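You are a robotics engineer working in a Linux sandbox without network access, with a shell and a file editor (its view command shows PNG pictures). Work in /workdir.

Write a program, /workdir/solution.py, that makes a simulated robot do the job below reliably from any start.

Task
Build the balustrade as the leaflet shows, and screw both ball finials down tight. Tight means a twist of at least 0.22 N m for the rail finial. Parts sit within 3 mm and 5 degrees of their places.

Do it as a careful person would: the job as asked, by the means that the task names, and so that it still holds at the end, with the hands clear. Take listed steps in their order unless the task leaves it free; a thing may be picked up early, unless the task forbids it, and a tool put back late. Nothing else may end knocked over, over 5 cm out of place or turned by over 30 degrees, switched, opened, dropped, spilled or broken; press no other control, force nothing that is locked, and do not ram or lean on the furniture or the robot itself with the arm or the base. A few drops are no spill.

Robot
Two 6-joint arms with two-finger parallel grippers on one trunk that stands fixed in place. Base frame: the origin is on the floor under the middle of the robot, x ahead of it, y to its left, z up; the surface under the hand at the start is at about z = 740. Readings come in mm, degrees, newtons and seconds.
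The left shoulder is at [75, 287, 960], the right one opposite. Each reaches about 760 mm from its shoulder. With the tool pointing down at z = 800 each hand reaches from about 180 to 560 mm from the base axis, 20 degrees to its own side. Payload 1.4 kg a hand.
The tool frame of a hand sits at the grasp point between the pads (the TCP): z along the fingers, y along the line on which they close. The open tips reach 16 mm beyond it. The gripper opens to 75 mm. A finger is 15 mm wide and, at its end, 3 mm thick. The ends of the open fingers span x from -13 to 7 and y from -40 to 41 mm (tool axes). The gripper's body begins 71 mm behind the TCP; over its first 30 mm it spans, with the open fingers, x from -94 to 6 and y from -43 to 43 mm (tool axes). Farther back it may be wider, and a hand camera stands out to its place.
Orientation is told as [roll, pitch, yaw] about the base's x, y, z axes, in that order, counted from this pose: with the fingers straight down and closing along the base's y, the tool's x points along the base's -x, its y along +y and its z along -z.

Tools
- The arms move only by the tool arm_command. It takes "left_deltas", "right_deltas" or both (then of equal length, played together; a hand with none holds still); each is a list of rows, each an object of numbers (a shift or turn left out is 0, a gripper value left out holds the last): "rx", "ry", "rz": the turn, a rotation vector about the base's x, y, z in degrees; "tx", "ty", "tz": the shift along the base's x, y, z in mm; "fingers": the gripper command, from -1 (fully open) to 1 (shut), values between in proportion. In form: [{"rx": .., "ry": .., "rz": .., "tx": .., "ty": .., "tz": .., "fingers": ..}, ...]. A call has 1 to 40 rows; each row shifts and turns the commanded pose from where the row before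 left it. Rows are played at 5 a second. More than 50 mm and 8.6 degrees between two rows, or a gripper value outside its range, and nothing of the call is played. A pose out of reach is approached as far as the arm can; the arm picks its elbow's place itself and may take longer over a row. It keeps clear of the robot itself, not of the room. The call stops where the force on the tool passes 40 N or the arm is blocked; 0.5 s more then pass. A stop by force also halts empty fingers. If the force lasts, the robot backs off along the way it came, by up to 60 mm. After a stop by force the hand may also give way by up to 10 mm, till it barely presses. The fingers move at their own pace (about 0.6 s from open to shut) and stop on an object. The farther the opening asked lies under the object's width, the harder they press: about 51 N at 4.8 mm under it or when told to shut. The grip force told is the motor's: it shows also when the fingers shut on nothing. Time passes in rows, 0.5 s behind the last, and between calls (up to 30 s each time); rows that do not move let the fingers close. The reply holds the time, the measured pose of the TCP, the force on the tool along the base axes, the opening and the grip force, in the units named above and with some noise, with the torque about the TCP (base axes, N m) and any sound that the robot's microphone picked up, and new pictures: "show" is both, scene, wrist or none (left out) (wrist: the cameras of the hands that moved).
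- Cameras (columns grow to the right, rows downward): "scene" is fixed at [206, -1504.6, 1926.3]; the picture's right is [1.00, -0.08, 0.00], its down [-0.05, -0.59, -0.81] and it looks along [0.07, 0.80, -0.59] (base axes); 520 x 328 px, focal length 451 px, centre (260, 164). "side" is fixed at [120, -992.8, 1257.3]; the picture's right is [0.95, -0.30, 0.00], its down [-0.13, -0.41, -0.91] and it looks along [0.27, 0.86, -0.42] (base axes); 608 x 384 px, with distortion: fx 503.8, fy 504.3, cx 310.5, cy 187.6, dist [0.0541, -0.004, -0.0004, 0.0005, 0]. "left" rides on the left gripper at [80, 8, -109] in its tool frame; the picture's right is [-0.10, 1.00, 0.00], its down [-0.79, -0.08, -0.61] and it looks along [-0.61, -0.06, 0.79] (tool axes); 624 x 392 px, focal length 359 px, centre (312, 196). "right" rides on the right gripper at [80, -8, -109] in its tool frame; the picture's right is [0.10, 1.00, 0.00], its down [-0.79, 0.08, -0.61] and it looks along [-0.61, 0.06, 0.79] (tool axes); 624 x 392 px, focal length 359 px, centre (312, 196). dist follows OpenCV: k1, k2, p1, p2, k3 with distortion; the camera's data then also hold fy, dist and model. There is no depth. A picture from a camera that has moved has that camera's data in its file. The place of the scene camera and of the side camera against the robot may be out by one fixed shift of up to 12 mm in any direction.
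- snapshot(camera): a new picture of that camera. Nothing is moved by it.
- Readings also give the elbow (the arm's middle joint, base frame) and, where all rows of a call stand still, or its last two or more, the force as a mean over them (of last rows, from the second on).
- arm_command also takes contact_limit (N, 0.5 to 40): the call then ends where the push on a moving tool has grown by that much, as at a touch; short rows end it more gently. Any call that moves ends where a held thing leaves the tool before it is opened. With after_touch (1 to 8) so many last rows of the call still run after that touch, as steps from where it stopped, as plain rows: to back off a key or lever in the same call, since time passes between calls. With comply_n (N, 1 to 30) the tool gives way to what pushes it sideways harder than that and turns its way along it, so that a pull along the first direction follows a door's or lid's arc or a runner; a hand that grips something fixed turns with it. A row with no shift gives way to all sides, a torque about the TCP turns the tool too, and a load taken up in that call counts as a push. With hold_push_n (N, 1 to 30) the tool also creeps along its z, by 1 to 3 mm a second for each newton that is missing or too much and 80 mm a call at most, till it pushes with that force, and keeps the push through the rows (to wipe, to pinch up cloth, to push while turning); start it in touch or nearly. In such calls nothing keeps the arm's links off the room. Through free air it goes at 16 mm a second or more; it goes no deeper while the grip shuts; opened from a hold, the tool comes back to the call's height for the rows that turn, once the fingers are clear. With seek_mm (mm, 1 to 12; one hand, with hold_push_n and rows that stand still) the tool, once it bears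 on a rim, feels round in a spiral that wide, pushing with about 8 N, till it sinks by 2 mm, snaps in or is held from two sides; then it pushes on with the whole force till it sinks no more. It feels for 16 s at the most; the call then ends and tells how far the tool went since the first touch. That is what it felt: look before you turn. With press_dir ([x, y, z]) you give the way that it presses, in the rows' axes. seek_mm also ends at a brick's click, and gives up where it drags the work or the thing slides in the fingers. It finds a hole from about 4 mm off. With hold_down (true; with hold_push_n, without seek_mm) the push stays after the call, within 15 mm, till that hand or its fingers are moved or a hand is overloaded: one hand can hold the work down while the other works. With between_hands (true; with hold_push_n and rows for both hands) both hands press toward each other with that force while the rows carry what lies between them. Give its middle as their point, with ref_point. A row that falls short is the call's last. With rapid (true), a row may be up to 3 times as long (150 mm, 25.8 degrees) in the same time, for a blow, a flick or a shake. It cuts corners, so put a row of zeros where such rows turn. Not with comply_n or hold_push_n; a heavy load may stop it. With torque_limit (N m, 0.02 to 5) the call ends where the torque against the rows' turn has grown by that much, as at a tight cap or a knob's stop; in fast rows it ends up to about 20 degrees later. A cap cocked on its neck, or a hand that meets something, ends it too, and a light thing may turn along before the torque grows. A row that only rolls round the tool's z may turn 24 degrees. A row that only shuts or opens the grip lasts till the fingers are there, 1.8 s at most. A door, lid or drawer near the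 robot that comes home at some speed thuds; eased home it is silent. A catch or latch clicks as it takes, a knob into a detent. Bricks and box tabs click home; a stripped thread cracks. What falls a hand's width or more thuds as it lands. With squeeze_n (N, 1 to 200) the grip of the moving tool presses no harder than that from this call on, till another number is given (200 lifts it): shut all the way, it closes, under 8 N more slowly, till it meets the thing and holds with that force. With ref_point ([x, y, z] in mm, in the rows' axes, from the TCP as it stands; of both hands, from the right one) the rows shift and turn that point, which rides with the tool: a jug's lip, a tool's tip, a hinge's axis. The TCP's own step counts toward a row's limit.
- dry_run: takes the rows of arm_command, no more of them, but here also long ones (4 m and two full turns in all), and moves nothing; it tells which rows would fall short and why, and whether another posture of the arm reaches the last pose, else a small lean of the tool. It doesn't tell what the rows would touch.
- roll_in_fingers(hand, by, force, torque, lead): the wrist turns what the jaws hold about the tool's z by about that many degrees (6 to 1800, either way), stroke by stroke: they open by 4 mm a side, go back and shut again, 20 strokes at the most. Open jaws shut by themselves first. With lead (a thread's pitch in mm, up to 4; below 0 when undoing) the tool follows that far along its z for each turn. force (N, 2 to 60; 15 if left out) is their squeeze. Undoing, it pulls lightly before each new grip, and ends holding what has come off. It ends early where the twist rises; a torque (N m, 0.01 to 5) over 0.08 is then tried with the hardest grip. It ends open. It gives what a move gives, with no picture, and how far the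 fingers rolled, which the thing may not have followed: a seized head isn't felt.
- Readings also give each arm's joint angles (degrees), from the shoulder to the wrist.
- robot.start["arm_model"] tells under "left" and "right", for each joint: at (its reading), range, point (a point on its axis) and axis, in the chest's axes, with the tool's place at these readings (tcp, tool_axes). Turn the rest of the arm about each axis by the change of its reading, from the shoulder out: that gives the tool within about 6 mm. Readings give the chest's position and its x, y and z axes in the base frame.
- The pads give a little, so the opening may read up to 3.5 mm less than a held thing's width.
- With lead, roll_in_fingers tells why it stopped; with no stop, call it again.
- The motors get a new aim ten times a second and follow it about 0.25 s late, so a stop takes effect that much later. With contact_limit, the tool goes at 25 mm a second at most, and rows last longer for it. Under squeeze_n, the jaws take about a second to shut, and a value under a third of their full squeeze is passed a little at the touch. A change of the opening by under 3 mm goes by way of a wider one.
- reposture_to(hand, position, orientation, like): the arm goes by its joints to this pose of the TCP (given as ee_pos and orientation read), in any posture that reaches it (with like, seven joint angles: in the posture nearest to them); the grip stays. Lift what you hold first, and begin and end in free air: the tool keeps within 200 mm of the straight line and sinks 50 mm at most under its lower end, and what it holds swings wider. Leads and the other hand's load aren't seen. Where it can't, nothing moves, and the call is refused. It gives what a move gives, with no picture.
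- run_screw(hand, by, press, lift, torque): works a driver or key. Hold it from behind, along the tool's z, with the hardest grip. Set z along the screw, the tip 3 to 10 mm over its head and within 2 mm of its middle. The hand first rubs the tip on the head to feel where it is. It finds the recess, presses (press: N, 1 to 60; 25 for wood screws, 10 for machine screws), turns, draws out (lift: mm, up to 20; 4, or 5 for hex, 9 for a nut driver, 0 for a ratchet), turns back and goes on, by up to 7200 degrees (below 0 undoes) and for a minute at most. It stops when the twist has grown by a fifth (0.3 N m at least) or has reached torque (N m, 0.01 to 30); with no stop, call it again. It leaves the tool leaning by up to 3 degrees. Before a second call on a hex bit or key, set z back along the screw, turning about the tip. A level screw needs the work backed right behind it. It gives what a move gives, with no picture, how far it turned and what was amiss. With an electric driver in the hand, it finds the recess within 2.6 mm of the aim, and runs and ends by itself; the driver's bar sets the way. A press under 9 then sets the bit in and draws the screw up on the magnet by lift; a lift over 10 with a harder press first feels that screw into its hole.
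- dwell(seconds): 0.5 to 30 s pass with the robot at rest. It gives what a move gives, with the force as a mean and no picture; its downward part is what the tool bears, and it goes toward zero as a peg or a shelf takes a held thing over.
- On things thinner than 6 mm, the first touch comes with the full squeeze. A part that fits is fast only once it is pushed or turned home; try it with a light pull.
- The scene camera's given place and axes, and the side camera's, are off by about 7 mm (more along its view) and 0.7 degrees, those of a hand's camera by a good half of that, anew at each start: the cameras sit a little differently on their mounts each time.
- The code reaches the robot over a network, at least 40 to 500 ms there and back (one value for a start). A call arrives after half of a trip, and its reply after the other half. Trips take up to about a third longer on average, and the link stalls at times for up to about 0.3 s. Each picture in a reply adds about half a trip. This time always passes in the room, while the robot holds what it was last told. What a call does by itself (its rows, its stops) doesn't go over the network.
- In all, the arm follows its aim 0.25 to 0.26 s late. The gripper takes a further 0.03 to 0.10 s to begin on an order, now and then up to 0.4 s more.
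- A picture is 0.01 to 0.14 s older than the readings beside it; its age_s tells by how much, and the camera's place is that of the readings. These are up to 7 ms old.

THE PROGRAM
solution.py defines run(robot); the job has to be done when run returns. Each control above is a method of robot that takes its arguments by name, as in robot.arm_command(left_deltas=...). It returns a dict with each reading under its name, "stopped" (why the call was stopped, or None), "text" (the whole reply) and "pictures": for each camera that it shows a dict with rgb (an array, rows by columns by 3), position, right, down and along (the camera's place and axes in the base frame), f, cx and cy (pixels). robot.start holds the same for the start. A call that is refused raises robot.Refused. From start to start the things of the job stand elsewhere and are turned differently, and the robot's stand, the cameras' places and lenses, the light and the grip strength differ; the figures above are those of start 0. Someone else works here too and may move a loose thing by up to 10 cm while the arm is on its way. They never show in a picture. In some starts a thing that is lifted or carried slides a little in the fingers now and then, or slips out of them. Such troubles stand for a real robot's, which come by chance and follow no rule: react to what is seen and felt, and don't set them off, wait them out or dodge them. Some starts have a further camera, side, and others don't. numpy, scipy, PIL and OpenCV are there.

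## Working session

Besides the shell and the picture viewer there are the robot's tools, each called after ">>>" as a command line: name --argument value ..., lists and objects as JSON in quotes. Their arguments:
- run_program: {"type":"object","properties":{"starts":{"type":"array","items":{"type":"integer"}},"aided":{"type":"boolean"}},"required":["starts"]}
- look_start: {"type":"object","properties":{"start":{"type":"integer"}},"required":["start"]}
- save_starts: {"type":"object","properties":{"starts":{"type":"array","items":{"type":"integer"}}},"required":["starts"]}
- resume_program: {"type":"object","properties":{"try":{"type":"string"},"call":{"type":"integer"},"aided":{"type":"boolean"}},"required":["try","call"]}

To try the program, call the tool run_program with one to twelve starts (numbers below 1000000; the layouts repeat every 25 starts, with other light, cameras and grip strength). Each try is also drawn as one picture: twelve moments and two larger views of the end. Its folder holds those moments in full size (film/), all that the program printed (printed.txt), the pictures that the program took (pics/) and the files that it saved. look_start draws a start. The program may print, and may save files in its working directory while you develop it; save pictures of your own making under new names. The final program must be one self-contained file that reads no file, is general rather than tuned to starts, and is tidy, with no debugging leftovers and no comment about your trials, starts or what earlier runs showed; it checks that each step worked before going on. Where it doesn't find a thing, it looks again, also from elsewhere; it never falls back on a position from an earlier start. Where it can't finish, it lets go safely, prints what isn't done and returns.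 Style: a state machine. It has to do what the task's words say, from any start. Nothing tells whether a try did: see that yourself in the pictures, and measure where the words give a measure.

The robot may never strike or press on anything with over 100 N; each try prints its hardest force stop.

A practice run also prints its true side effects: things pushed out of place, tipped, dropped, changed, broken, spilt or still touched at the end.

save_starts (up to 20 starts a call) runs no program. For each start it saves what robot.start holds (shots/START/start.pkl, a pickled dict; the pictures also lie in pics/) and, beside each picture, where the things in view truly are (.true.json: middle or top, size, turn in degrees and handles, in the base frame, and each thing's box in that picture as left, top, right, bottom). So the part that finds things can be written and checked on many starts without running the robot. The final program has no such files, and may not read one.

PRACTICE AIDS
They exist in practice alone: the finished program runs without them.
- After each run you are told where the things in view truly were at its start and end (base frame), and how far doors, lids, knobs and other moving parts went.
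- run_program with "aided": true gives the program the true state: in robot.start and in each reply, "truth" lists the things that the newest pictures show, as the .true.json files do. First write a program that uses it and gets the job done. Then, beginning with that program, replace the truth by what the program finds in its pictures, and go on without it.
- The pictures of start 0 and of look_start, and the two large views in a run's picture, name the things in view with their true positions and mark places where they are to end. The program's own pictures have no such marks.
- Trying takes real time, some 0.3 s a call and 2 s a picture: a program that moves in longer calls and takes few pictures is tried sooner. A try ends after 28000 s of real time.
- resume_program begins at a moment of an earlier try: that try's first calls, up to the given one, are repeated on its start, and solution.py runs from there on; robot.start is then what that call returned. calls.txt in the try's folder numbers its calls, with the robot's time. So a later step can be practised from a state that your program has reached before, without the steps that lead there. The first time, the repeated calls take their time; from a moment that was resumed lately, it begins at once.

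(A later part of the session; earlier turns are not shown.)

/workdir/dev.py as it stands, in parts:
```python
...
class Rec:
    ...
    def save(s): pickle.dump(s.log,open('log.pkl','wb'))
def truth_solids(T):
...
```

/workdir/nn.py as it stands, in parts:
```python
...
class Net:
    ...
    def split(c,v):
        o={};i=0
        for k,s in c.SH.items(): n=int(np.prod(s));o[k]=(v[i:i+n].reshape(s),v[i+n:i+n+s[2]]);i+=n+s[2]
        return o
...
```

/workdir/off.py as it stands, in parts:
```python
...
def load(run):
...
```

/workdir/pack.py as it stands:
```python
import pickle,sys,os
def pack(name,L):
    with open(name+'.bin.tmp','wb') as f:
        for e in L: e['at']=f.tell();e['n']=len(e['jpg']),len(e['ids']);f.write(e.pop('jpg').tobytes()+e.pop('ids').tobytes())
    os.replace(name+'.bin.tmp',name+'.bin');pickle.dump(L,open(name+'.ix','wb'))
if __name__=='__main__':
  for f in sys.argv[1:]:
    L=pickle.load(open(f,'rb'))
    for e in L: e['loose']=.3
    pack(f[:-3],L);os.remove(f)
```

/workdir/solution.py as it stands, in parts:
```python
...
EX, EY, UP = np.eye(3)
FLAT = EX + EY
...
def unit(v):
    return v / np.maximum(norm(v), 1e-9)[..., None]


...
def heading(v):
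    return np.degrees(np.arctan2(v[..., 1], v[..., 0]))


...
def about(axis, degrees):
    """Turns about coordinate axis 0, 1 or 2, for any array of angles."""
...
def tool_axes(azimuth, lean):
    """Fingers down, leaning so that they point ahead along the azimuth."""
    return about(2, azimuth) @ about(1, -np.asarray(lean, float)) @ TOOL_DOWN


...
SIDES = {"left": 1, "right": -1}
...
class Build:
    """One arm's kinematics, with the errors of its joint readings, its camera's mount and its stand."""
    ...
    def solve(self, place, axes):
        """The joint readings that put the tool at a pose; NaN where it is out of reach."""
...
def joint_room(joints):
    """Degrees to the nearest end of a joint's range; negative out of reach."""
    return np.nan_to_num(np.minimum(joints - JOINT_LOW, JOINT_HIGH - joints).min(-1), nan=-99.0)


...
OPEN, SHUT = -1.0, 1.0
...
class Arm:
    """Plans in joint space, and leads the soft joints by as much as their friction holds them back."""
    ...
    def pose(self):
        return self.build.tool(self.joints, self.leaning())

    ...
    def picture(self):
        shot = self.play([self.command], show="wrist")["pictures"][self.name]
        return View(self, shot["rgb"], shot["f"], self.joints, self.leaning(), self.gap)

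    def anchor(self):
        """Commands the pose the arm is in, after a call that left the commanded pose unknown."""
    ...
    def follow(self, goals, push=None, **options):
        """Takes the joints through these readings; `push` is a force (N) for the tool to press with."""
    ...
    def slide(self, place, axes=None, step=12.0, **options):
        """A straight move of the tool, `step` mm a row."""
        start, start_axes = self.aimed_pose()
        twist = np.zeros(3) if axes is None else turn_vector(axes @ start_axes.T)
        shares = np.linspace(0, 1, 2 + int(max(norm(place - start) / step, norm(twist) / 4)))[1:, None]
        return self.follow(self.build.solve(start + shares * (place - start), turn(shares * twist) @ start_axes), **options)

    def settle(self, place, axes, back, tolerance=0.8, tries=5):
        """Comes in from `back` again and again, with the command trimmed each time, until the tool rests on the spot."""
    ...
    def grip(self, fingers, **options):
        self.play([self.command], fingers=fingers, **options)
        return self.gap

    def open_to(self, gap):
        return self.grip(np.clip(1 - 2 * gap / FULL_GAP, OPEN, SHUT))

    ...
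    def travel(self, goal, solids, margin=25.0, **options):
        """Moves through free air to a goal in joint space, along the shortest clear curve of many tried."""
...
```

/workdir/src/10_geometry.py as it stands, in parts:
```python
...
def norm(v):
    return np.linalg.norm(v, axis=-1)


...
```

View /workdir/v/a.png

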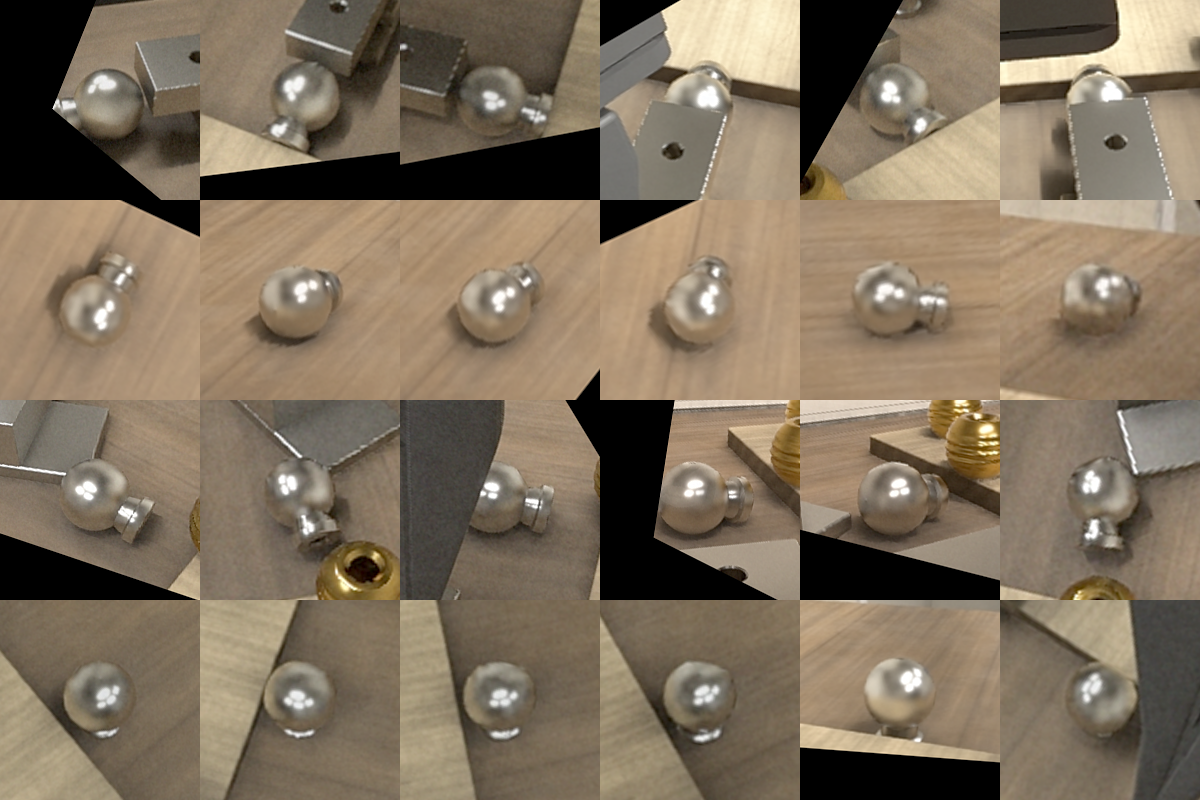

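```bash
cd /workdir; python3 - <<'E'
import pickle,numpy as np
for n in(16,17,21):
    f=f'lab/011_start{n}.fix';d=pickle.load(open(f,'rb'))
    for th in d['things']:
        t=th[-1];a=t['axis'];ball=t['centre']+5.3*a;ball[2]=757.7;a=np.r_[.98*a[:2]/np.linalg.norm(a[:2]),.2];t['axis']=a;t['centre']=ball-5.3*a
    pickle.dump(d,open(f,'wb'))
E
sed -i "s/e\['loose'\]=.3/e['loose']=.03/" pack.py
cat > /tmp/go.sh <<'E'
cd /workdir
half(){ python3 label.py "$@"; for f in "$@"; do python3 pack.py ${f%.an}.lb; HARD=1 python3 patch.py ${f%.an}.ix; done; }
L=($(ls lab/*.an)); half ${L[@]:0:13} & half ${L[@]:13}; wait
PROCS=1 python3 train.py Gauge net/g2.npy 30 0.003 net/g1.npy > net/g2.log 2>&1 &
PROCS=1 python3 train.py Finder net/f2.npy 30 0.003 net/f1.npy > net/f2.log 2>&1; wait
E
nohup bash /tmp/go.sh > /tmp/go.log 2>&1 &
```

```text
(no output)
```

```bash
cd /workdir; cat > e6.py <<'E'
def run(robot):
    robot=Rec(robot)
    try: main(robot)
    finally: robot.save()
def main(robot):
    k=int(os.getcwd().split('start')[-1]);import glob
    E=pickle.load(open(glob.glob(f'/workdir/lab/*_start{k}.an')[0],'rb'))['E']
    L,R=robot.arms=[Arm(robot,h) for h in SIDES];L.other,R.other=R,L
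    for A,e in zip((L,R),E): A.build=Build(A.build.side,e);A.anchor()
    T0=robot.last['truth'];S=truth_solids(T0)
    def say(tag,name,A=L):
        r=robot.last;print(tag,'t%.0f'%r['clock'],A.pose()[0],'lag',A.command-A.joints,'F',r[A.name+'_ft_force'],r[A.name+'_moment'],'gap',A.gap,[(t['centre'],t['yaw'],t['tilt']) for t in r['truth'] if name in t['name']][:2],[l for l in r['text'].split('\n') if not l.startswith(('left_','right_','chest','clock'))])
    b=T0[0];B=about(2,b['yaw']);bc=np.array(b['centre'])*FLAT
    if k==21:
        R.travel(np.array([-70,-10,-10,-20,0,0.]),S)
        p=bc+B@[125,0,0]+850*UP;az=heading(p-L.build.root);X=tool_axes(az,55);back=-unit(X[:,2]*FLAT)
        L.travel(L.build.solve(p+60*back,X),S,15);L.slide(p,step=8,rest=1);L.grip(SHUT,squeeze_n=15);say('grip','base')
        for d in([-30,0],[-60,0],[-90,0],[-90,40],[-90,80],[-90,120]): q=p+[*d,0];L.slide(q,tool_axes(heading(q-L.build.root),55),step=6,rest=1);say('drag','base')
        L.grip(OPEN);L.slide(L.pose()[0]+60*back);say('end','base')
    elif k==0:
        R.travel(np.array([-70,-10,-10,-20,0,0.]),S)
        c=max((np.array(t['centre']) for t in T0 if 'cover' in t['name']),key=lambda c:c[0]);print(c)
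        for az in np.arange(-60,60,10.):
            X=tool_axes(az,43);p=c*FLAT+763.5*UP-X@[3,0,11];print(az,joint_room(L.build.solve(p,X)))
        X=tool_axes(heading(c-L.build.root),43);p=c*FLAT+763.8*UP-X@[3,0,11]
        L.travel(L.build.solve(p-70*X[:,2],X),S,10);L.slide(p-25*X[:,2]);print(L.settle(p,X,-20*X[:,2]));L.picture();L.grip(SHUT);say('grip','cover');L.slide(p+50*UP,rest=1);say('lift','cover');L.picture()
        s=bc+B@[125,0,0];X=tool_axes(heading(s-L.build.root),43);p=s-X@[3,0,11]
        L.travel(L.build.solve(p+985*UP,X),S,10);print(L.settle(p+965*UP,X,15*UP));say('over','cover');L.picture()
        for z in(935,915,895,870,850): L.slide(p+z*UP,step=5,rest=1);say('down','cover')
        L.picture();L.open_to(62);say('open','cover');L.picture();L.slide(L.pose()[0]-50*X[:,2]);say('end','cover');L.picture()
    else:
        L.travel(np.array([70,-10,-10,-20,0,0.]),S)
        f=np.array([t['centre'] for t in T0 if t['name']=='rail finial'][0]);p=f+5.3*UP;X=tool_axes(-50,10)
        R.travel(R.build.solve(p+70*UP,X),S,15);R.settle(p+25*UP,X,20*UP);R.slide(p,step=6,rest=1);R.grip(SHUT);say('grip','rail fin',R)
        R.slide(p+60*UP);s=bc+B@[125,0,0]+(949+28.3)*UP;a0=heading(s-R.build.root);X=tool_axes(a0+60,10);print(s,a0)
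        R.travel(R.build.solve(s+30*UP,X),S[:4]);R.picture();print(R.settle(s+5*UP,X,15*UP));say('over','rail fin',R);R.picture()
        for dz in(-1,-4): R.follow(R.build.solve(s+dz*UP,X)[None],rest=1);say('down','rail fin',R)
        z=-4
        for it in range(12):
            try:
                for a in(20,-20,-60): R.follow(R.build.solve(s+z*UP,tool_axes(a0+a+np.linspace(40,0,8)[1:],10)),rest=1);say('turn %d %d'%(it,a),'rail fin',R)
            except Trouble as e: print(e);say('stop','rail fin',R)
            R.open_to(50);z=max(z-.5,-13);R.follow(R.build.solve(s+(z+2)*UP,tool_axes(a0+np.linspace(-60,60,20)[1:],10)),rest=1);say('back','rail fin',R);R.grip(SHUT)
        R.grip(OPEN);R.slide(R.pose()[0]+45*UP);R.picture()
E
cat src/[1-3]*.py dev.py e6.py > solution.py; cat /tmp/go.log; ls -la net
```

```text
total 6060
drwxr-xr-x  2 agent agent    4096 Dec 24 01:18 .
drwxr-xr-x 11 agent agent    4096 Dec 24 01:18 ..
-rw-r--r--  1 agent agent  967616 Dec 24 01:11 f1.npy
-rw-r--r--  1 agent agent     960 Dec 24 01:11 f1.txt
-rw-r--r--  1 agent agent      26 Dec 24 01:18 f2.log
lrwxrwxrwx  1 agent agent       6 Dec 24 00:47 finder.npy -> f1.npy
-rw-r--r--  1 agent agent  999680 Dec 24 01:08 g1.npy
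-rw-r--r--  1 agent agent    1140 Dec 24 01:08 g1.txt
-rw-r--r--  1 agent agent      27 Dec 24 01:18 g2.log
lrwxrwxrwx  1 agent agent       6 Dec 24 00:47 gauge.npy -> g1.npy
-rw-r--r--  1 agent agent 1397056 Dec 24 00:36 r1.npy
-rw-r--r--  1 agent agent    1874 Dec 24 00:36 r1.txt
-rw-r--r--  1 agent agent 1397056 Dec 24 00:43 x1.npy
-rw-r--r--  1 agent agent 1397056 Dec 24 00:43 x2.npy
```

>>> run_program --starts '[0,15,21]' --aided true

```text
start 0: the program crashed; ended at 11 s after 5 calls; force stops 0; side effects: none; picture: runs/013_start0/film.png
truly, at the start (base frame, mm): balustrade base middle [389.0, -48.0, 844.0], turned 93.0 degrees; post foot cover middle [319.0, 243.0, 764.0], turned 120.0 degrees; post foot cover middle [211.0, 284.0, 764.0], turned 46.0 degrees; plain baluster middle [454.0, 360.0, 837.0], turned -85.0 degrees; plain baluster middle [459.0, 300.0, 837.0], turned -85.0 degrees; plain baluster middle [464.0, 241.0, 837.0], turned -85.0 degrees; baluster sleeve middle [558.0, 90.0, 763.0], turned -71.0 degrees; baluster cup middle [313.0, 430.0, 755.0], turned -69.0 degrees; baluster sleeve middle [184.0, -18.0, 763.0], turned -103.0 degrees; baluster bead middle [522.0, -15.0, 756.0], turned -40.0 degrees; baluster bead middle [493.0, -277.0, 771.0], turned 75.0 degrees; slim urn middle [482.0, -354.0, 786.0], turned 59.0 degrees; top rail middle [258.0, -14.0, 771.0], turned -84.0 degrees; finial collar middle [240.0, -275.0, 761.0], turned -90.0 degrees; finial collar middle [240.0, -345.0, 761.0], turned -90.0 degrees; rail finial middle [367.0, -490.0, 763.0], turned -150.0 degrees
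truly, at the end (base frame, mm): balustrade base middle [389.0, -48.0, 844.0], turned 93.0 degrees; post foot cover middle [319.0, 243.0, 764.0], turned 120.0 degrees; post foot cover middle [211.0, 284.0, 764.0], turned 46.0 degrees; plain baluster middle [454.0, 360.0, 837.0], turned -85.0 degrees; plain baluster middle [459.0, 300.0, 837.0], turned -85.0 degrees; plain baluster middle [464.0, 241.0, 837.0], turned -85.0 degrees; baluster sleeve middle [558.0, 90.0, 763.0], turned -71.0 degrees; baluster cup middle [313.0, 430.0, 755.0], turned -69.0 degrees; baluster sleeve middle [184.0, -18.0, 763.0], turned -103.0 degrees; baluster bead middle [522.0, -15.0, 756.0], turned -40.0 degrees; baluster bead middle [493.0, -277.0, 771.0], turned 75.0 degrees; slim urn middle [482.0, -354.0, 786.0], turned 59.0 degrees; top rail middle [258.0, -14.0, 771.0], turned -84.0 degrees; finial collar middle [240.0, -275.0, 761.0], turned -90.0 degrees; finial collar middle [240.0, -345.0, 761.0], turned -90.0 degrees; rail finial middle [367.0, -490.0, 763.0], turned -150.0 degrees
[319. 243. 764.]
-60.0 14.481708558675265
-50.0 9.161345666953721
-40.0 4.858265867613284
-30.0 1.7837706163282832
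-20.0 0.08221306961284824
-10.0 -0.16138735265924709
0.0 1.0657996548994504
10.0 3.700894823911696
20.0 7.618413936693855
30.0 12.631547690074996
40.0 18.470382129127756
50.0 24.777779624168303
Traceback (most recent call last):
  File "solution.py", line 488, in run
    try: main(robot)
         ~~~~^^^^^^^
  File "solution.py", line 511, in main
    L.travel(L.build.solve(p-70*X[:,2],X),S,10);L.slide(p-25*X[:,2]);print(L.settle(p,X,-20*X[:,2]));L.picture();L.grip(SHUT);say('grip','cover');L.slide(p+50*UP,rest=1);say('lift','cover');L.picture()
    ~~~~~~~~^^^^^^^^^^^^^^^^^^^^^^^^^^^^^^^^^^^
  File "solution.py", line 430, in travel
    return self.run_along(batch[np.argmin(np.where(clear, gone[:, -1], np.inf))], **options)
           ~~~~~~~~~~~~~~^^^^^^^^^^^^^^^^^^^^^^^^^^^^^^^^^^^^^^^^^^^^^^^^^^^^^^^^^^^^^^^^^^^
  File "solution.py", line 442, in run_along
    return self.follow(np.column_stack([np.interp(eased, rows, joint) for joint in curve.T]), **options)
           ~~~~~~~~~~~^^^^^^^^^^^^^^^^^^^^^^^^^^^^^^^^^^^^^^^^^^^^^^^^^^^^^^^^^^^^^^^^^^^^^^^^^^^^^^^^^^
  File "solution.py", line 363, in follow
    return self.play(np.clip(commands, JOINT_LOW - [0, 0, 6, 0, 0, 0], JOINT_HIGH), **options)
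           ~~~~~~~~~^^^^^^^^^^^^^^^^^^^^^^^^^^^^^^^^^^^^^^^^^^^^^^^^^^^^^^^^^^^^^^^^^^^^^^^^^^
  File "solution.py", line 350, in play
    raise Trouble(f"the {self.name} arm was held up: {reply['stopped'] or 'out of reach'}")
<run_path>.Trouble: the left arm was held up: out of reach

start 15: the program ran to its end; ended at 207 s after 92 calls; force stops 0; side effects: none; picture: runs/013_start15/film.png
truly, at the start (base frame, mm): balustrade base middle [400.0, -90.0, 844.0], turned -90.0 degrees; post foot cover middle [281.0, 239.0, 764.0], turned -119.0 degrees; post foot cover middle [391.0, 379.0, 749.0], turned 8.0 degrees; plain baluster middle [410.0, 275.0, 837.0], turned -90.0 degrees; plain baluster middle [410.0, 215.0, 837.0], turned -90.0 degrees; plain baluster middle [410.0, 155.0, 837.0], turned -90.0 degrees; baluster sleeve middle [215.0, 197.0, 778.0], turned -54.0 degrees; baluster cup middle [199.0, 362.0, 755.0], turned 50.0 degrees; baluster sleeve middle [310.0, 82.0, 763.0], turned -5.0 degrees; baluster bead middle [291.0, -282.0, 771.0], turned -46.0 degrees; baluster bead middle [219.0, -567.0, 756.0], turned 43.0 degrees; slim urn middle [288.0, -416.0, 786.0], turned -179.0 degrees; top rail middle [205.0, -95.0, 771.0], turned -94.0 degrees; finial collar middle [190.0, -325.0, 761.0], turned -90.0 degrees; finial collar middle [190.0, -395.0, 761.0], turned -90.0 degrees; rail finial middle [230.0, -501.0, 778.0], turned -97.0 degrees
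truly, at the end (base frame, mm): balustrade base middle [400.0, -91.0, 844.0], turned -90.0 degrees; post foot cover middle [281.0, 239.0, 764.0], turned -119.0 degrees; post foot cover middle [391.0, 379.0, 749.0], turned 8.0 degrees; plain baluster middle [410.0, 275.0, 837.0], turned -90.0 degrees; plain baluster middle [410.0, 215.0, 837.0], turned -90.0 degrees; plain baluster middle [410.0, 155.0, 837.0], turned -90.0 degrees; baluster sleeve middle [215.0, 197.0, 778.0], turned -54.0 degrees; baluster cup middle [199.0, 362.0, 755.0], turned 50.0 degrees; baluster sleeve middle [310.0, 82.0, 763.0], turned -5.0 degrees; baluster bead middle [291.0, -282.0, 771.0], turned -46.0 degrees; baluster bead middle [219.0, -567.0, 756.0], turned 43.0 degrees; slim urn middle [311.0, -466.0, 786.0], turned 180.0 degrees; top rail middle [205.0, -95.0, 771.0], turned -94.0 degrees; finial collar middle [190.0, -325.0, 761.0], turned -90.0 degrees; finial collar middle [190.0, -395.0, 761.0], turned -90.0 degrees; rail finial middle [401.0, -216.0, 965.0], turned 42.0 degrees
]
turn 9 -20 t165 [ 398.8 -216.7  977.8] lag [ 0.1  0.5  2.  -0.6 -1.  -2.3] F [-1.4, 1.8, 7.6] [-0.22, 0.0, 0.09] gap 34.0 [([401.0, -215.0, 966.0], -41.0, 0)] ["right joints allow a turn about the tool's z of: [100.0, -140.0]"]
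turn 9 -60 t168 [ 399.4 -214.7  978. ] lag [-0.2 -1.2  2.2 -0.4 -0.7 -2.5] F [2.7, 3.7, 5.5] [-0.63, 0.53, 0.11] gap 34.0 [([401.0, -215.0, 966.0], -80.0, 0)] ["right joints allow a turn about the tool's z of: [60.0, -180.0]"]
back t173 [ 405.6 -216.7  979.4] lag [ 1.2 -1.5  0.6  0.2  0.7  0.9] F [1.2, -0.2, -1.5] [-0.05, -0.03, -0.08] gap 50.0 [([401.0, -215.0, 966.0], -81.0, 0)] ["right joints allow a turn about the tool's z of: [190.0, -50.0]"]
turn 10 20 t177 [ 401.5 -217.8  978.2] lag [ 0.4  0.2  2.5 -2.6 -1.3 -2.1] F [0.0, 0.3, 3.2] [0.04, -0.08, 0.06] gap 33.6 [([401.0, -216.0, 966.0], -120.0, 0)] ["right joints allow a turn about the tool's z of: [140.0, -100.0]"]
turn 10 -20 t180 [ 400.8 -216.9  978.1] lag [ 0.1  0.2  2.5 -0.7 -0.9 -2.1] F [0.6, 1.1, 8.2] [-0.22, -0.04, 0.1] gap 33.6 [([401.0, -216.0, 966.0], -159.0, 0)] ["right joints allow a turn about the tool's z of: [100.0, -140.0]"]
turn 10 -60 t182 [ 400.7 -216.   978.4] lag [-0.1 -1.1  2.3 -0.4 -0.4 -2.2] F [5.0, 3.2, 5.6] [-0.46, 0.46, 0.1] gap 33.6 [([401.0, -216.0, 966.0], 161.0, 0)] ["right joints allow a turn about the tool's z of: [60.0, -180.0]"]
back t188 [ 405.3 -218.1  978.9] lag [ 1.2 -1.4  0.6  0.1  1.   0.9] F [0.4, -0.7, -1.6] [-0.02, -0.07, -0.05] gap 50.4 [([401.0, -216.0, 966.0], 161.0, 0)] ["right joints allow a turn about the tool's z of: [190.0, -50.0]"]
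turn 11 20 t192 [ 400.5 -218.5  978. ] lag [ 0.4  0.3  2.5 -2.8 -1.  -1.8] F [0.6, 0.8, 7.3] [0.15, 0.13, 0.11] gap 33.8 [([401.0, -216.0, 966.0], 121.0, 0)] ["right joints allow a turn about the tool's z of: [140.0, -100.0]"]
turn 11 -20 t194 [ 399.4 -217.3  977.5] lag [ 0.2  0.3  2.4 -0.9 -1.2 -2.2] F [0.4, 1.6, 7.3] [-0.14, -0.04, 0.09] gap 33.8 [([401.0, -216.0, 966.0], 82.0, 0)] ["right joints allow a turn about the tool's z of: [100.0, -140.0]"]
turn 11 -60 t196 [ 399.7 -215.5  977.6] lag [-0.  -0.9  2.  -0.2 -1.  -2.6] F [4.0, 3.8, 4.1] [-0.58, 0.58, 0.08] gap 33.8 [([401.0, -216.0, 965.0], 42.0, 0)] ["right joints allow a turn about the tool's z of: [60.0, -180.0]"]
back t202 [ 404.4 -219.1  979. ] lag [ 1.4 -1.5  0.9 -0.4  0.9  0.6] F [-0.9, -0.5, -2.5] [0.02, -0.09, -0.07] gap 50.0 [([401.0, -216.0, 965.0], 42.0, 0)] ["right joints allow a turn about the tool's z of: [190.0, -50.0]"]

start 21: the program ran to its end; ended at 35 s after 14 calls; force stops 0; side effects: none; picture: runs/013_start21/film.png
truly, at the start (base frame, mm): balustrade base middle [702.0, 96.0, 844.0], turned 168.0 degrees; post foot cover middle [507.0, 317.0, 764.0], turned 74.0 degrees; post foot cover middle [627.0, 449.0, 749.0], turned -130.0 degrees; plain baluster middle [560.0, 475.0, 837.0], turned -90.0 degrees; plain baluster middle [560.0, 415.0, 837.0], turned -90.0 degrees; plain baluster middle [560.0, 355.0, 837.0], turned -90.0 degrees; baluster sleeve middle [259.0, 426.0, 751.0], turned 89.0 degrees; baluster cup middle [468.0, 581.0, 755.0], turned 156.0 degrees; baluster sleeve middle [406.0, 363.0, 778.0], turned -142.0 degrees; baluster bead middle [594.0, -257.0, 756.0], turned 119.0 degrees; baluster bead middle [279.0, -99.0, 771.0], turned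 -45.0 degrees; slim urn middle [316.0, -305.0, 786.0], turned 52.0 degrees; top rail middle [360.0, 114.0, 771.0], turned -90.0 degrees; finial collar middle [296.0, 137.0, 746.0], turned -156.0 degrees; finial collar middle [416.0, -366.0, 746.0], turned 13.0 degrees; rail finial middle [434.0, 31.0, 763.0], turned 125.0 degrees
truly, at the end (base frame, mm): balustrade base middle [615.0, 151.0, 844.0], turned 151.0 degrees; post foot cover middle [507.0, 317.0, 764.0], turned 74.0 degrees; post foot cover middle [627.0, 449.0, 749.0], turned -130.0 degrees; plain baluster middle [560.0, 475.0, 837.0], turned -90.0 degrees; plain baluster middle [560.0, 415.0, 837.0], turned -90.0 degrees; plain baluster middle [560.0, 355.0, 837.0], turned -90.0 degrees; baluster sleeve middle [259.0, 426.0, 751.0], turned 89.0 degrees; baluster cup middle [468.0, 581.0, 755.0], turned 156.0 degrees; baluster sleeve middle [406.0, 363.0, 778.0], turned -142.0 degrees; baluster bead middle [594.0, -257.0, 756.0], turned 119.0 degrees; baluster bead middle [279.0, -99.0, 771.0], turned -45.0 degrees; slim urn middle [316.0, -305.0, 786.0], turned 52.0 degrees; top rail middle [360.0, 114.0, 771.0], turned -90.0 degrees; finial collar middle [296.0, 137.0, 746.0], turned -156.0 degrees; finial collar middle [416.0, -366.0, 746.0], turned 13.0 degrees; rail finial middle [434.0, 31.0, 763.0], turned 125.0 degrees
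grip t18 [581.2 121.2 855.9] lag [-0.2  1.3 -0.8  0.5  0.6  0.5] F [-4.0, 2.7, 0.9] [0.02, -0.05, -0.07] gap 24.8 [([702.0, 96.0, 844.0], 168.0, 0)] ["left joints allow a turn about the tool's z of: [120.0, -120.0]"]
drag t20 [569.9 124.8 858.4] lag [-0.8 -2.4  2.   3.6 -0.7  0.3] F [11.2, -3.1, -0.5] [-0.02, -0.02, 0.08] gap 24.8 [([693.0, 99.0, 844.0], 167.0, 0)] ["left joints allow a turn about the tool's z of: [120.0, -120.0]"]
drag t22 [540.  129.5 858.7] lag [-1.3 -2.1  1.8  3.1 -0.9  0.1] F [12.0, -1.7, -0.6] [-0.12, 0.02, 0.01] gap 24.8 [([664.0, 103.0, 844.0], 167.0, 0)] ["left joints allow a turn about the tool's z of: [120.0, -120.0]"]
drag t24 [509.6 129.6 859.2] lag [-1.3 -1.9  1.9  2.3 -1.5 -0.3] F [11.6, -0.9, 0.2] [-0.06, 0.11, -0.01] gap 24.8 [([636.0, 106.0, 844.0], 169.0, 0)] ["left joints allow a turn about the tool's z of: [120.0, -120.0]"]
drag t26 [499.1 146.2 859.6] lag [ 1.4 -1.6  1.4  3.   1.3  0.2] F [6.9, -6.1, -2.9] [0.29, -0.14, 0.1] gap 25.1 [([625.0, 113.0, 844.0], 166.0, 0)] ["left joints allow a turn about the tool's z of: [120.0, -120.0]"]
drag t29 [495.2 176.8 859.2] lag [ 2.3 -1.3  1.2  2.5  3.3  0.9] F [4.2, -8.1, -1.6] [0.5, -0.14, 0.0] gap 25.1 [([619.0, 129.0, 844.0], 160.0, 0)] ["left joints allow a turn about the tool's z of: [120.0, -120.0]"]
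drag t31 [496.4 215.8 859.3] lag [ 2.3 -1.2  1.3  2.1  4.2  1.4] F [3.5, -6.9, -2.0] [0.44, -0.19, -0.09] gap 25.7 [([615.0, 150.0, 844.0], 151.0, 0)] ["left joints allow a turn about the tool's z of: [120.0, -120.0]"]
end t34 [439.  257.8 852.3] lag [ 0.3 -1.2  0.9 -0.6 -0.6 -0.9] F [2.2, -0.5, -1.6] [-0.04, 0.01, 0.05] gap 74.9 [([615.0, 151.0, 844.0], 151.0, 0)] ["left joints allow a turn about the tool's z of: [110.0, -120.0]"]
```

```bash
cd /workdir; cut -c1-170 runs/013_start15/printed.txt | head -40; cat net/f2.log net/g2.log /tmp/go.log
```

```text
grip t14 [ 230.  -499.9  783.1] lag [-0.4  0.8  0.5 -0.7  0.7  0.6] F [1.5, 0.7, 2.8] [0.0, 0.08, -0.05] gap 33.6 [([230.0, -501.0, 778.0], -97.0, 0)] ["right joints allo
[ 400.  -215.   977.3] 15.113645101285943
[ 0.2 -0.6 -0.1]
over t32 [ 400.2 -215.6  982.2] lag [ 0.6 -1.6  0.6 -0.8 -0.8 -1. ] F [5.1, 1.3, 0.6] [0.04, 0.04, 0.05] gap 33.6 [([400.0, -215.0, 976.0], 25.0, 1)] ["right joints allow
down t34 [ 400.4 -215.9  976.5] lag [ 0.4 -1.5  0.5 -0.7 -0.3 -0.9] F [3.7, 0.4, 1.4] [0.02, -0.01, 0.06] gap 33.6 [([400.0, -215.0, 970.0], 25.0, 0)] ["right joints allo
down t35 [ 400.2 -216.   976.3] lag [ 0.4 -1.3  0.9 -1.1 -0.3 -0.9] F [5.7, 0.5, 4.2] [0.15, 0.87, 0.08] gap 33.6 [([400.0, -215.0, 970.0], 25.0, 0)] ["right joints allow
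turn 0 20 t37 [ 399.1 -216.1  975.4] lag [-0.2  0.4  0.5 -1.  -0.4 -1.6] F [1.6, -1.4, 1.3] [0.16, 0.35, 0.12] gap 33.6 [([400.0, -215.0, 970.0], -14.0, 0)] ["right joint
turn 0 -20 t40 [ 399.  -214.8  975.4] lag [-0.4  0.4  0.6  0.8 -0.3 -1.5] F [2.3, -0.2, 5.4] [0.16, 0.18, 0.11] gap 33.6 [([400.0, -215.0, 970.0], -54.0, 0)] ["right join
turn 0 -60 t42 [ 399.3 -214.2  975.8] lag [-0.7 -1.2  0.8  0.8  0.1 -1.6] F [5.9, 2.3, 3.4] [-0.31, 0.55, 0.06] gap 33.6 [([400.0, -215.0, 970.0], -93.0, 0)] ["right join
back t48 [ 401.4 -214.4  979.3] lag [ 0.6 -1.2 -0.6  0.7  0.8  1.2] F [0.4, -0.7, -1.9] [-0.07, -0.08, -0.06] gap 49.6 [([400.0, -215.0, 970.0], -94.0, 0)] ["right joints
turn 1 20 t51 [ 400.7 -215.1  979.1] lag [-0.1  0.5  1.2 -1.3 -0.8 -1.6] F [2.8, -0.9, 7.6] [0.28, 0.47, 0.12] gap 34.0 [([400.0, -215.0, 970.0], -133.0, 0)] ["right join
turn 1 -20 t53 [ 401.  -215.3  978.9] lag [-0.3  0.6  1.2  0.6 -0.3 -1.7] F [0.3, 0.7, 5.6] [0.01, 0.07, 0.11] gap 34.0 [([400.0, -215.0, 970.0], -173.0, 0)] ["right join
turn 1 -60 t56 [ 400.6 -215.7  979.1] lag [-0.5 -1.   1.3  0.6  0.3 -2.2] F [6.2, 3.4, 5.8] [-0.53, 0.7, 0.08] gap 34.0 [([400.0, -215.0, 970.0], 148.0, 0)] ["right joint
back t62 [ 401.6 -215.6  980.6] lag [ 0.7 -1.  -0.6  0.7  1.   1.2] F [-0.6, -1.4, -2.6] [-0.03, -0.06, -0.05] gap 50.0 [([400.0, -215.0, 970.0], 148.0, 0)] ["right joint
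turn 2 20 t65 [ 400.4 -215.9  980.7] lag [-0.1  0.7  1.5 -1.6 -0.6 -1.7] F [-0.7, 0.4, 4.4] [0.07, 0.27, 0.09] gap 33.6 [([400.0, -215.0, 969.0], 109.0, 0)] ["right joint
turn 2 -20 t68 [ 400.3 -215.3  980.5] lag [-0.3  0.8  1.4  0.3 -0.4 -2. ] F [1.1, 1.3, 8.7] [-0.18, 0.08, 0.09] gap 33.6 [([400.0, -215.0, 969.0], 69.0, 0)] ["right joint
turn 2 -60 t70 [ 400.  -215.5  980.6] lag [-0.8 -0.5  1.2  0.6  0.6 -1.9] F [4.6, 2.9, 5.1] [-0.61, 0.51, 0.02] gap 33.6 [([400.0, -215.0, 969.0], 30.0, 0)] ["right joint
back t76 [ 404.5 -214.9  981. ] lag [ 0.7 -1.1 -0.2  1.   1.   1.3] F [1.5, 0.2, -0.6] [-0.02, -0.08, -0.07] gap 49.6 [([400.0, -215.0, 969.0], 29.0, 0)] ["right joints a
turn 3 20 t79 [ 401.1 -215.4  980.5] lag [-0.   0.7  1.6 -1.6 -0.9 -1.5] F [3.0, 0.3, 7.3] [0.23, 0.35, 0.07] gap 33.6 [([400.0, -215.0, 969.0], -10.0, 0)] ["right joints
turn 3 -20 t81 [ 401.3 -215.7  979.9] lag [-0.2  0.7  1.5  0.4 -0.5 -1.9] F [0.8, 1.6, 6.8] [-0.22, 0.16, 0.06] gap 33.6 [([400.0, -215.0, 969.0], -49.0, 0)] ["right join
turn 3 -60 t84 [ 400.8 -216.   980.2] lag [-0.5 -0.8  1.6  0.3  0.4 -2.1] F [6.1, 4.0, 6.2] [-0.64, 0.77, 0.05] gap 33.6 [([400.0, -215.0, 969.0], -89.0, 0)] ["right join
back t90 [ 402.3 -215.2  981.6] lag [ 0.7 -0.8 -0.3  0.6  0.9  1.2] F [-1.4, -0.5, -1.4] [-0.05, -0.04, -0.05] gap 49.8 [([400.0, -215.0, 969.0], -90.0, 0)] ["right joint
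turn 4 20 t93 [ 400.5 -215.9  980.8] lag [-0.1  0.9  1.6 -1.7 -0.6 -1.7] F [0.6, 0.0, 4.2] [0.0, 0.2, 0.12] gap 33.8 [([400.0, -215.0, 969.0], -129.0, 0)] ["right joints 
turn 4 -20 t95 [ 400.4 -215.5  980.8] lag [-0.4  0.9  1.6  0.2 -0.1 -1.7] F [1.6, 1.4, 8.2] [-0.19, 0.13, 0.08] gap 33.8 [([400.0, -215.0, 968.0], -168.0, 0)] ["right joi
turn 4 -60 t98 [ 400.3 -215.5  981. ] lag [-0.8 -0.6  1.7  0.2  0.6 -2.2] F [6.2, 3.6, 6.4] [-0.69, 0.64, 0.08] gap 33.8 [([400.0, -215.0, 968.0], 153.0, 0)] ["right join
back t104 [ 404.1 -215.6  980.4] lag [ 0.8 -1.3  0.   0.5  1.   0.7] F [0.6, 0.4, -0.7] [-0.04, -0.07, -0.05] gap 50.0 [([400.0, -215.0, 968.0], 152.0, 0)] ["right joints
turn 5 20 t107 [ 401.2 -216.1  979.7] lag [ 0.1  0.6  1.8 -1.7 -0.9 -1.7] F [1.9, -0.8, 7.1] [0.1, 0.36, 0.09] gap 33.4 [([400.0, -215.0, 968.0], 113.0, 0)] ["right joint
turn 5 -20 t109 [ 401.1 -215.9  979.4] lag [-0.1  0.6  1.7  0.1 -0.7 -2.1] F [1.0, 0.9, 7.9] [-0.29, 0.19, 0.08] gap 33.4 [([400.0, -215.0, 968.0], 73.0, 0)] ["right join
turn 5 -60 t112 [ 400.8 -216.   979.4] lag [-0.4 -0.9  1.7  0.3  0.2 -2.3] F [5.9, 4.0, 6.1] [-0.56, 0.59, 0.07] gap 33.4 [([400.0, -215.0, 968.0], 34.0, 0)] ["right join
back t117 [ 405.  -215.9  980.4] lag [ 1.  -1.1  0.   0.8  0.8  1. ] F [2.3, -0.1, -0.8] [-0.03, -0.04, -0.05] gap 50.4 [([400.0, -215.0, 968.0], 33.0, 0)] ["right joints
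turn 6 20 t121 [ 401.2 -216.3  979.4] lag [ 0.1  0.6  1.8 -1.8 -1.  -1.9] F [1.2, -0.8, 5.1] [0.12, 0.15, 0.11] gap 33.8 [([400.0, -215.0, 968.0], -6.0, 0)] ["right joint
turn 6 -20 t123 [ 400.6 -216.1  979.1] lag [-0.1  0.6  1.7  0.  -0.7 -2. ] F [-0.2, 1.8, 6.9] [-0.22, 0.11, 0.11] gap 33.8 [([400.0, -215.0, 968.0], -45.0, 0)] ["right jo
turn 6 -60 t125 [ 400.5 -215.8  979.4] lag [-0.5 -0.9  1.8  0.1  0.2 -1.9] F [5.1, 3.2, 5.6] [-0.54, 0.63, 0.06] gap 33.8 [([400.0, -215.0, 967.0], -85.0, 0)] ["right joi
back t131 [ 403.9 -215.8  980.1] lag [ 0.8 -1.3  0.3  0.3  1.   1.2] F [-0.2, -0.4, -1.6] [-0.01, -0.07, -0.06] gap 50.0 [([400.0, -215.0, 967.0], -85.0, 0)] ["right join
turn 7 20 t135 [ 400.8 -217.   979.2] lag [ 0.2  0.5  2.  -2.2 -0.9 -2. ] F [1.3, 1.1, 5.6] [0.06, 0.19, 0.1] gap 33.6 [([400.0, -215.0, 967.0], -124.0, 0)] ["right joint
turn 7 -20 t137 [ 400.5 -216.3  979.2] lag [-0.1  0.5  2.  -0.3 -0.6 -1.9] F [-0.2, 1.2, 8.1] [-0.06, 0.1, 0.09] gap 33.6 [([400.0, -215.0, 967.0], -164.0, 0)] ["right jo
turn 7 -60 t140 [ 400.3 -215.6  979.3] lag [-0.4 -0.9  2.  -0.1 -0.  -2.1] F [4.3, 3.5, 5.1] [-0.52, 0.5, 0.07] gap 33.6 [([400.0, -215.0, 967.0], 157.0, 0)] ["right join
back t145 [ 405.5 -216.9  979.2] lag [ 1.2 -1.6  0.5  0.3  0.8  0.9] F [2.0, 0.1, -1.1] [-0.06, -0.05, -0.04] gap 49.8 [([400.0, -215.0, 967.0], 156.0, 0)] ["right joints
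turn 8 20 t149 [ 400.8 -217.5  978. ] lag [ 0.3  0.4  1.9 -2.1 -1.2 -1.9] F [-1.7, -0.6, 1.3] [0.12, 0.02, 0.05] gap 33.6 [([400.0, -215.0, 967.0], 117.0, 0)] ["right joi
turn 8 -20 t152 [ 400.4 -216.6  978. ] lag [ 0.1  0.4  2.  -0.3 -1.  -2.1] F [0.4, 1.8, 7.2] [-0.02, -0.01, 0.07] gap 33.6 [([400.0, -215.0, 967.0], 77.0, 0)] ["right joi
2300 items 241872 weights
2 min step 646 ce 0.2392 off 0.2729 scale 0.1786 hit 0.8424
4 min step 1276 ce 0.2365 off 0.2731 scale 0.1833 hit 0.8417
6 min step 1860 ce 0.2232 off 0.2642 scale 0.1754 hit 0.8497
8 min step 2390 ce 0.2092 off 0.2549 scale 0.1679 hit 0.8570
10 min step 2903 ce 0.1868 off 0.2506 scale 0.1659 hit 0.8612
12 min step 3460 ce 0.1787 off 0.2450 scale 0.1603 hit 0.8696
14 min step 3981 ce 0.1723 off 0.2403 scale 0.1567 hit 0.8721
16 min step 4504 ce 0.1593 off 0.2321 scale 0.1515 hit 0.8790
18 min step 5006 ce 0.1527 off 0.2256 scale 0.1483 hit 0.8827
20 min step 5504 ce 0.1419 off 0.2182 scale 0.1426 hit 0.8883
22 min step 5997 ce 0.1365 off 0.2144 scale 0.1401 hit 0.8918
24 min step 6443 ce 0.1308 off 0.2099 scale 0.1351 hit 0.8967
26 min step 6847 ce 0.1244 off 0.2082 scale 0.1335 hit 0.8982
28 min step 7242 ce 0.1208 off 0.2008 scale 0.1296 hit 0.9010
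30 min step 7659 ce 0.1187 off 0.2002 scale 0.1291 hit 0.9038
31712 items 249888 weights
2 min step 1187 ce 0.2282 hit 0.9422 off 0.0776 scale 0.0619 axis 0.2178
4 min step 2419 ce 0.2263 hit 0.9427 off 0.0767 scale 0.0618 axis 0.2210
6 min step 3514 ce 0.2075 hit 0.9481 off 0.0738 scale 0.0598 axis 0.2114
8 min step 4455 ce 0.1894 hit 0.9538 off 0.0710 scale 0.0571 axis 0.1992
10 min step 5412 ce 0.1769 hit 0.9584 off 0.0682 scale 0.0559 axis 0.1921
12 min step 6335 ce 0.1659 hit 0.9618 off 0.0653 scale 0.0538 axis 0.1822
14 min step 7190 ce 0.1553 hit 0.9654 off 0.0642 scale 0.0522 axis 0.1752
16 min step 8076 ce 0.1480 hit 0.9674 off 0.0620 scale 0.0506 axis 0.1680
18 min step 8865 ce 0.1356 hit 0.9715 off 0.0597 scale 0.0490 axis 0.1616
20 min step 9690 ce 0.1313 hit 0.9733 off 0.0585 scale 0.0478 axis 0.1559
22 min step 10452 ce 0.1213 hit 0.9759 off 0.0565 scale 0.0465 axis 0.1499
24 min step 11133 ce 0.1149 hit 0.9777 off 0.0549 scale 0.0451 axis 0.1450
26 min step 11752 ce 0.1091 hit 0.9794 off 0.0539 scale 0.0442 axis 0.1409
28 min step 12351 ce 0.1064 hit 0.9802 off 0.0525 scale 0.0432 axis 0.1351
30 min step 13004 ce 0.1008 hit 0.9823 off 0.0521 scale 0.0422 axis 0.1328
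```

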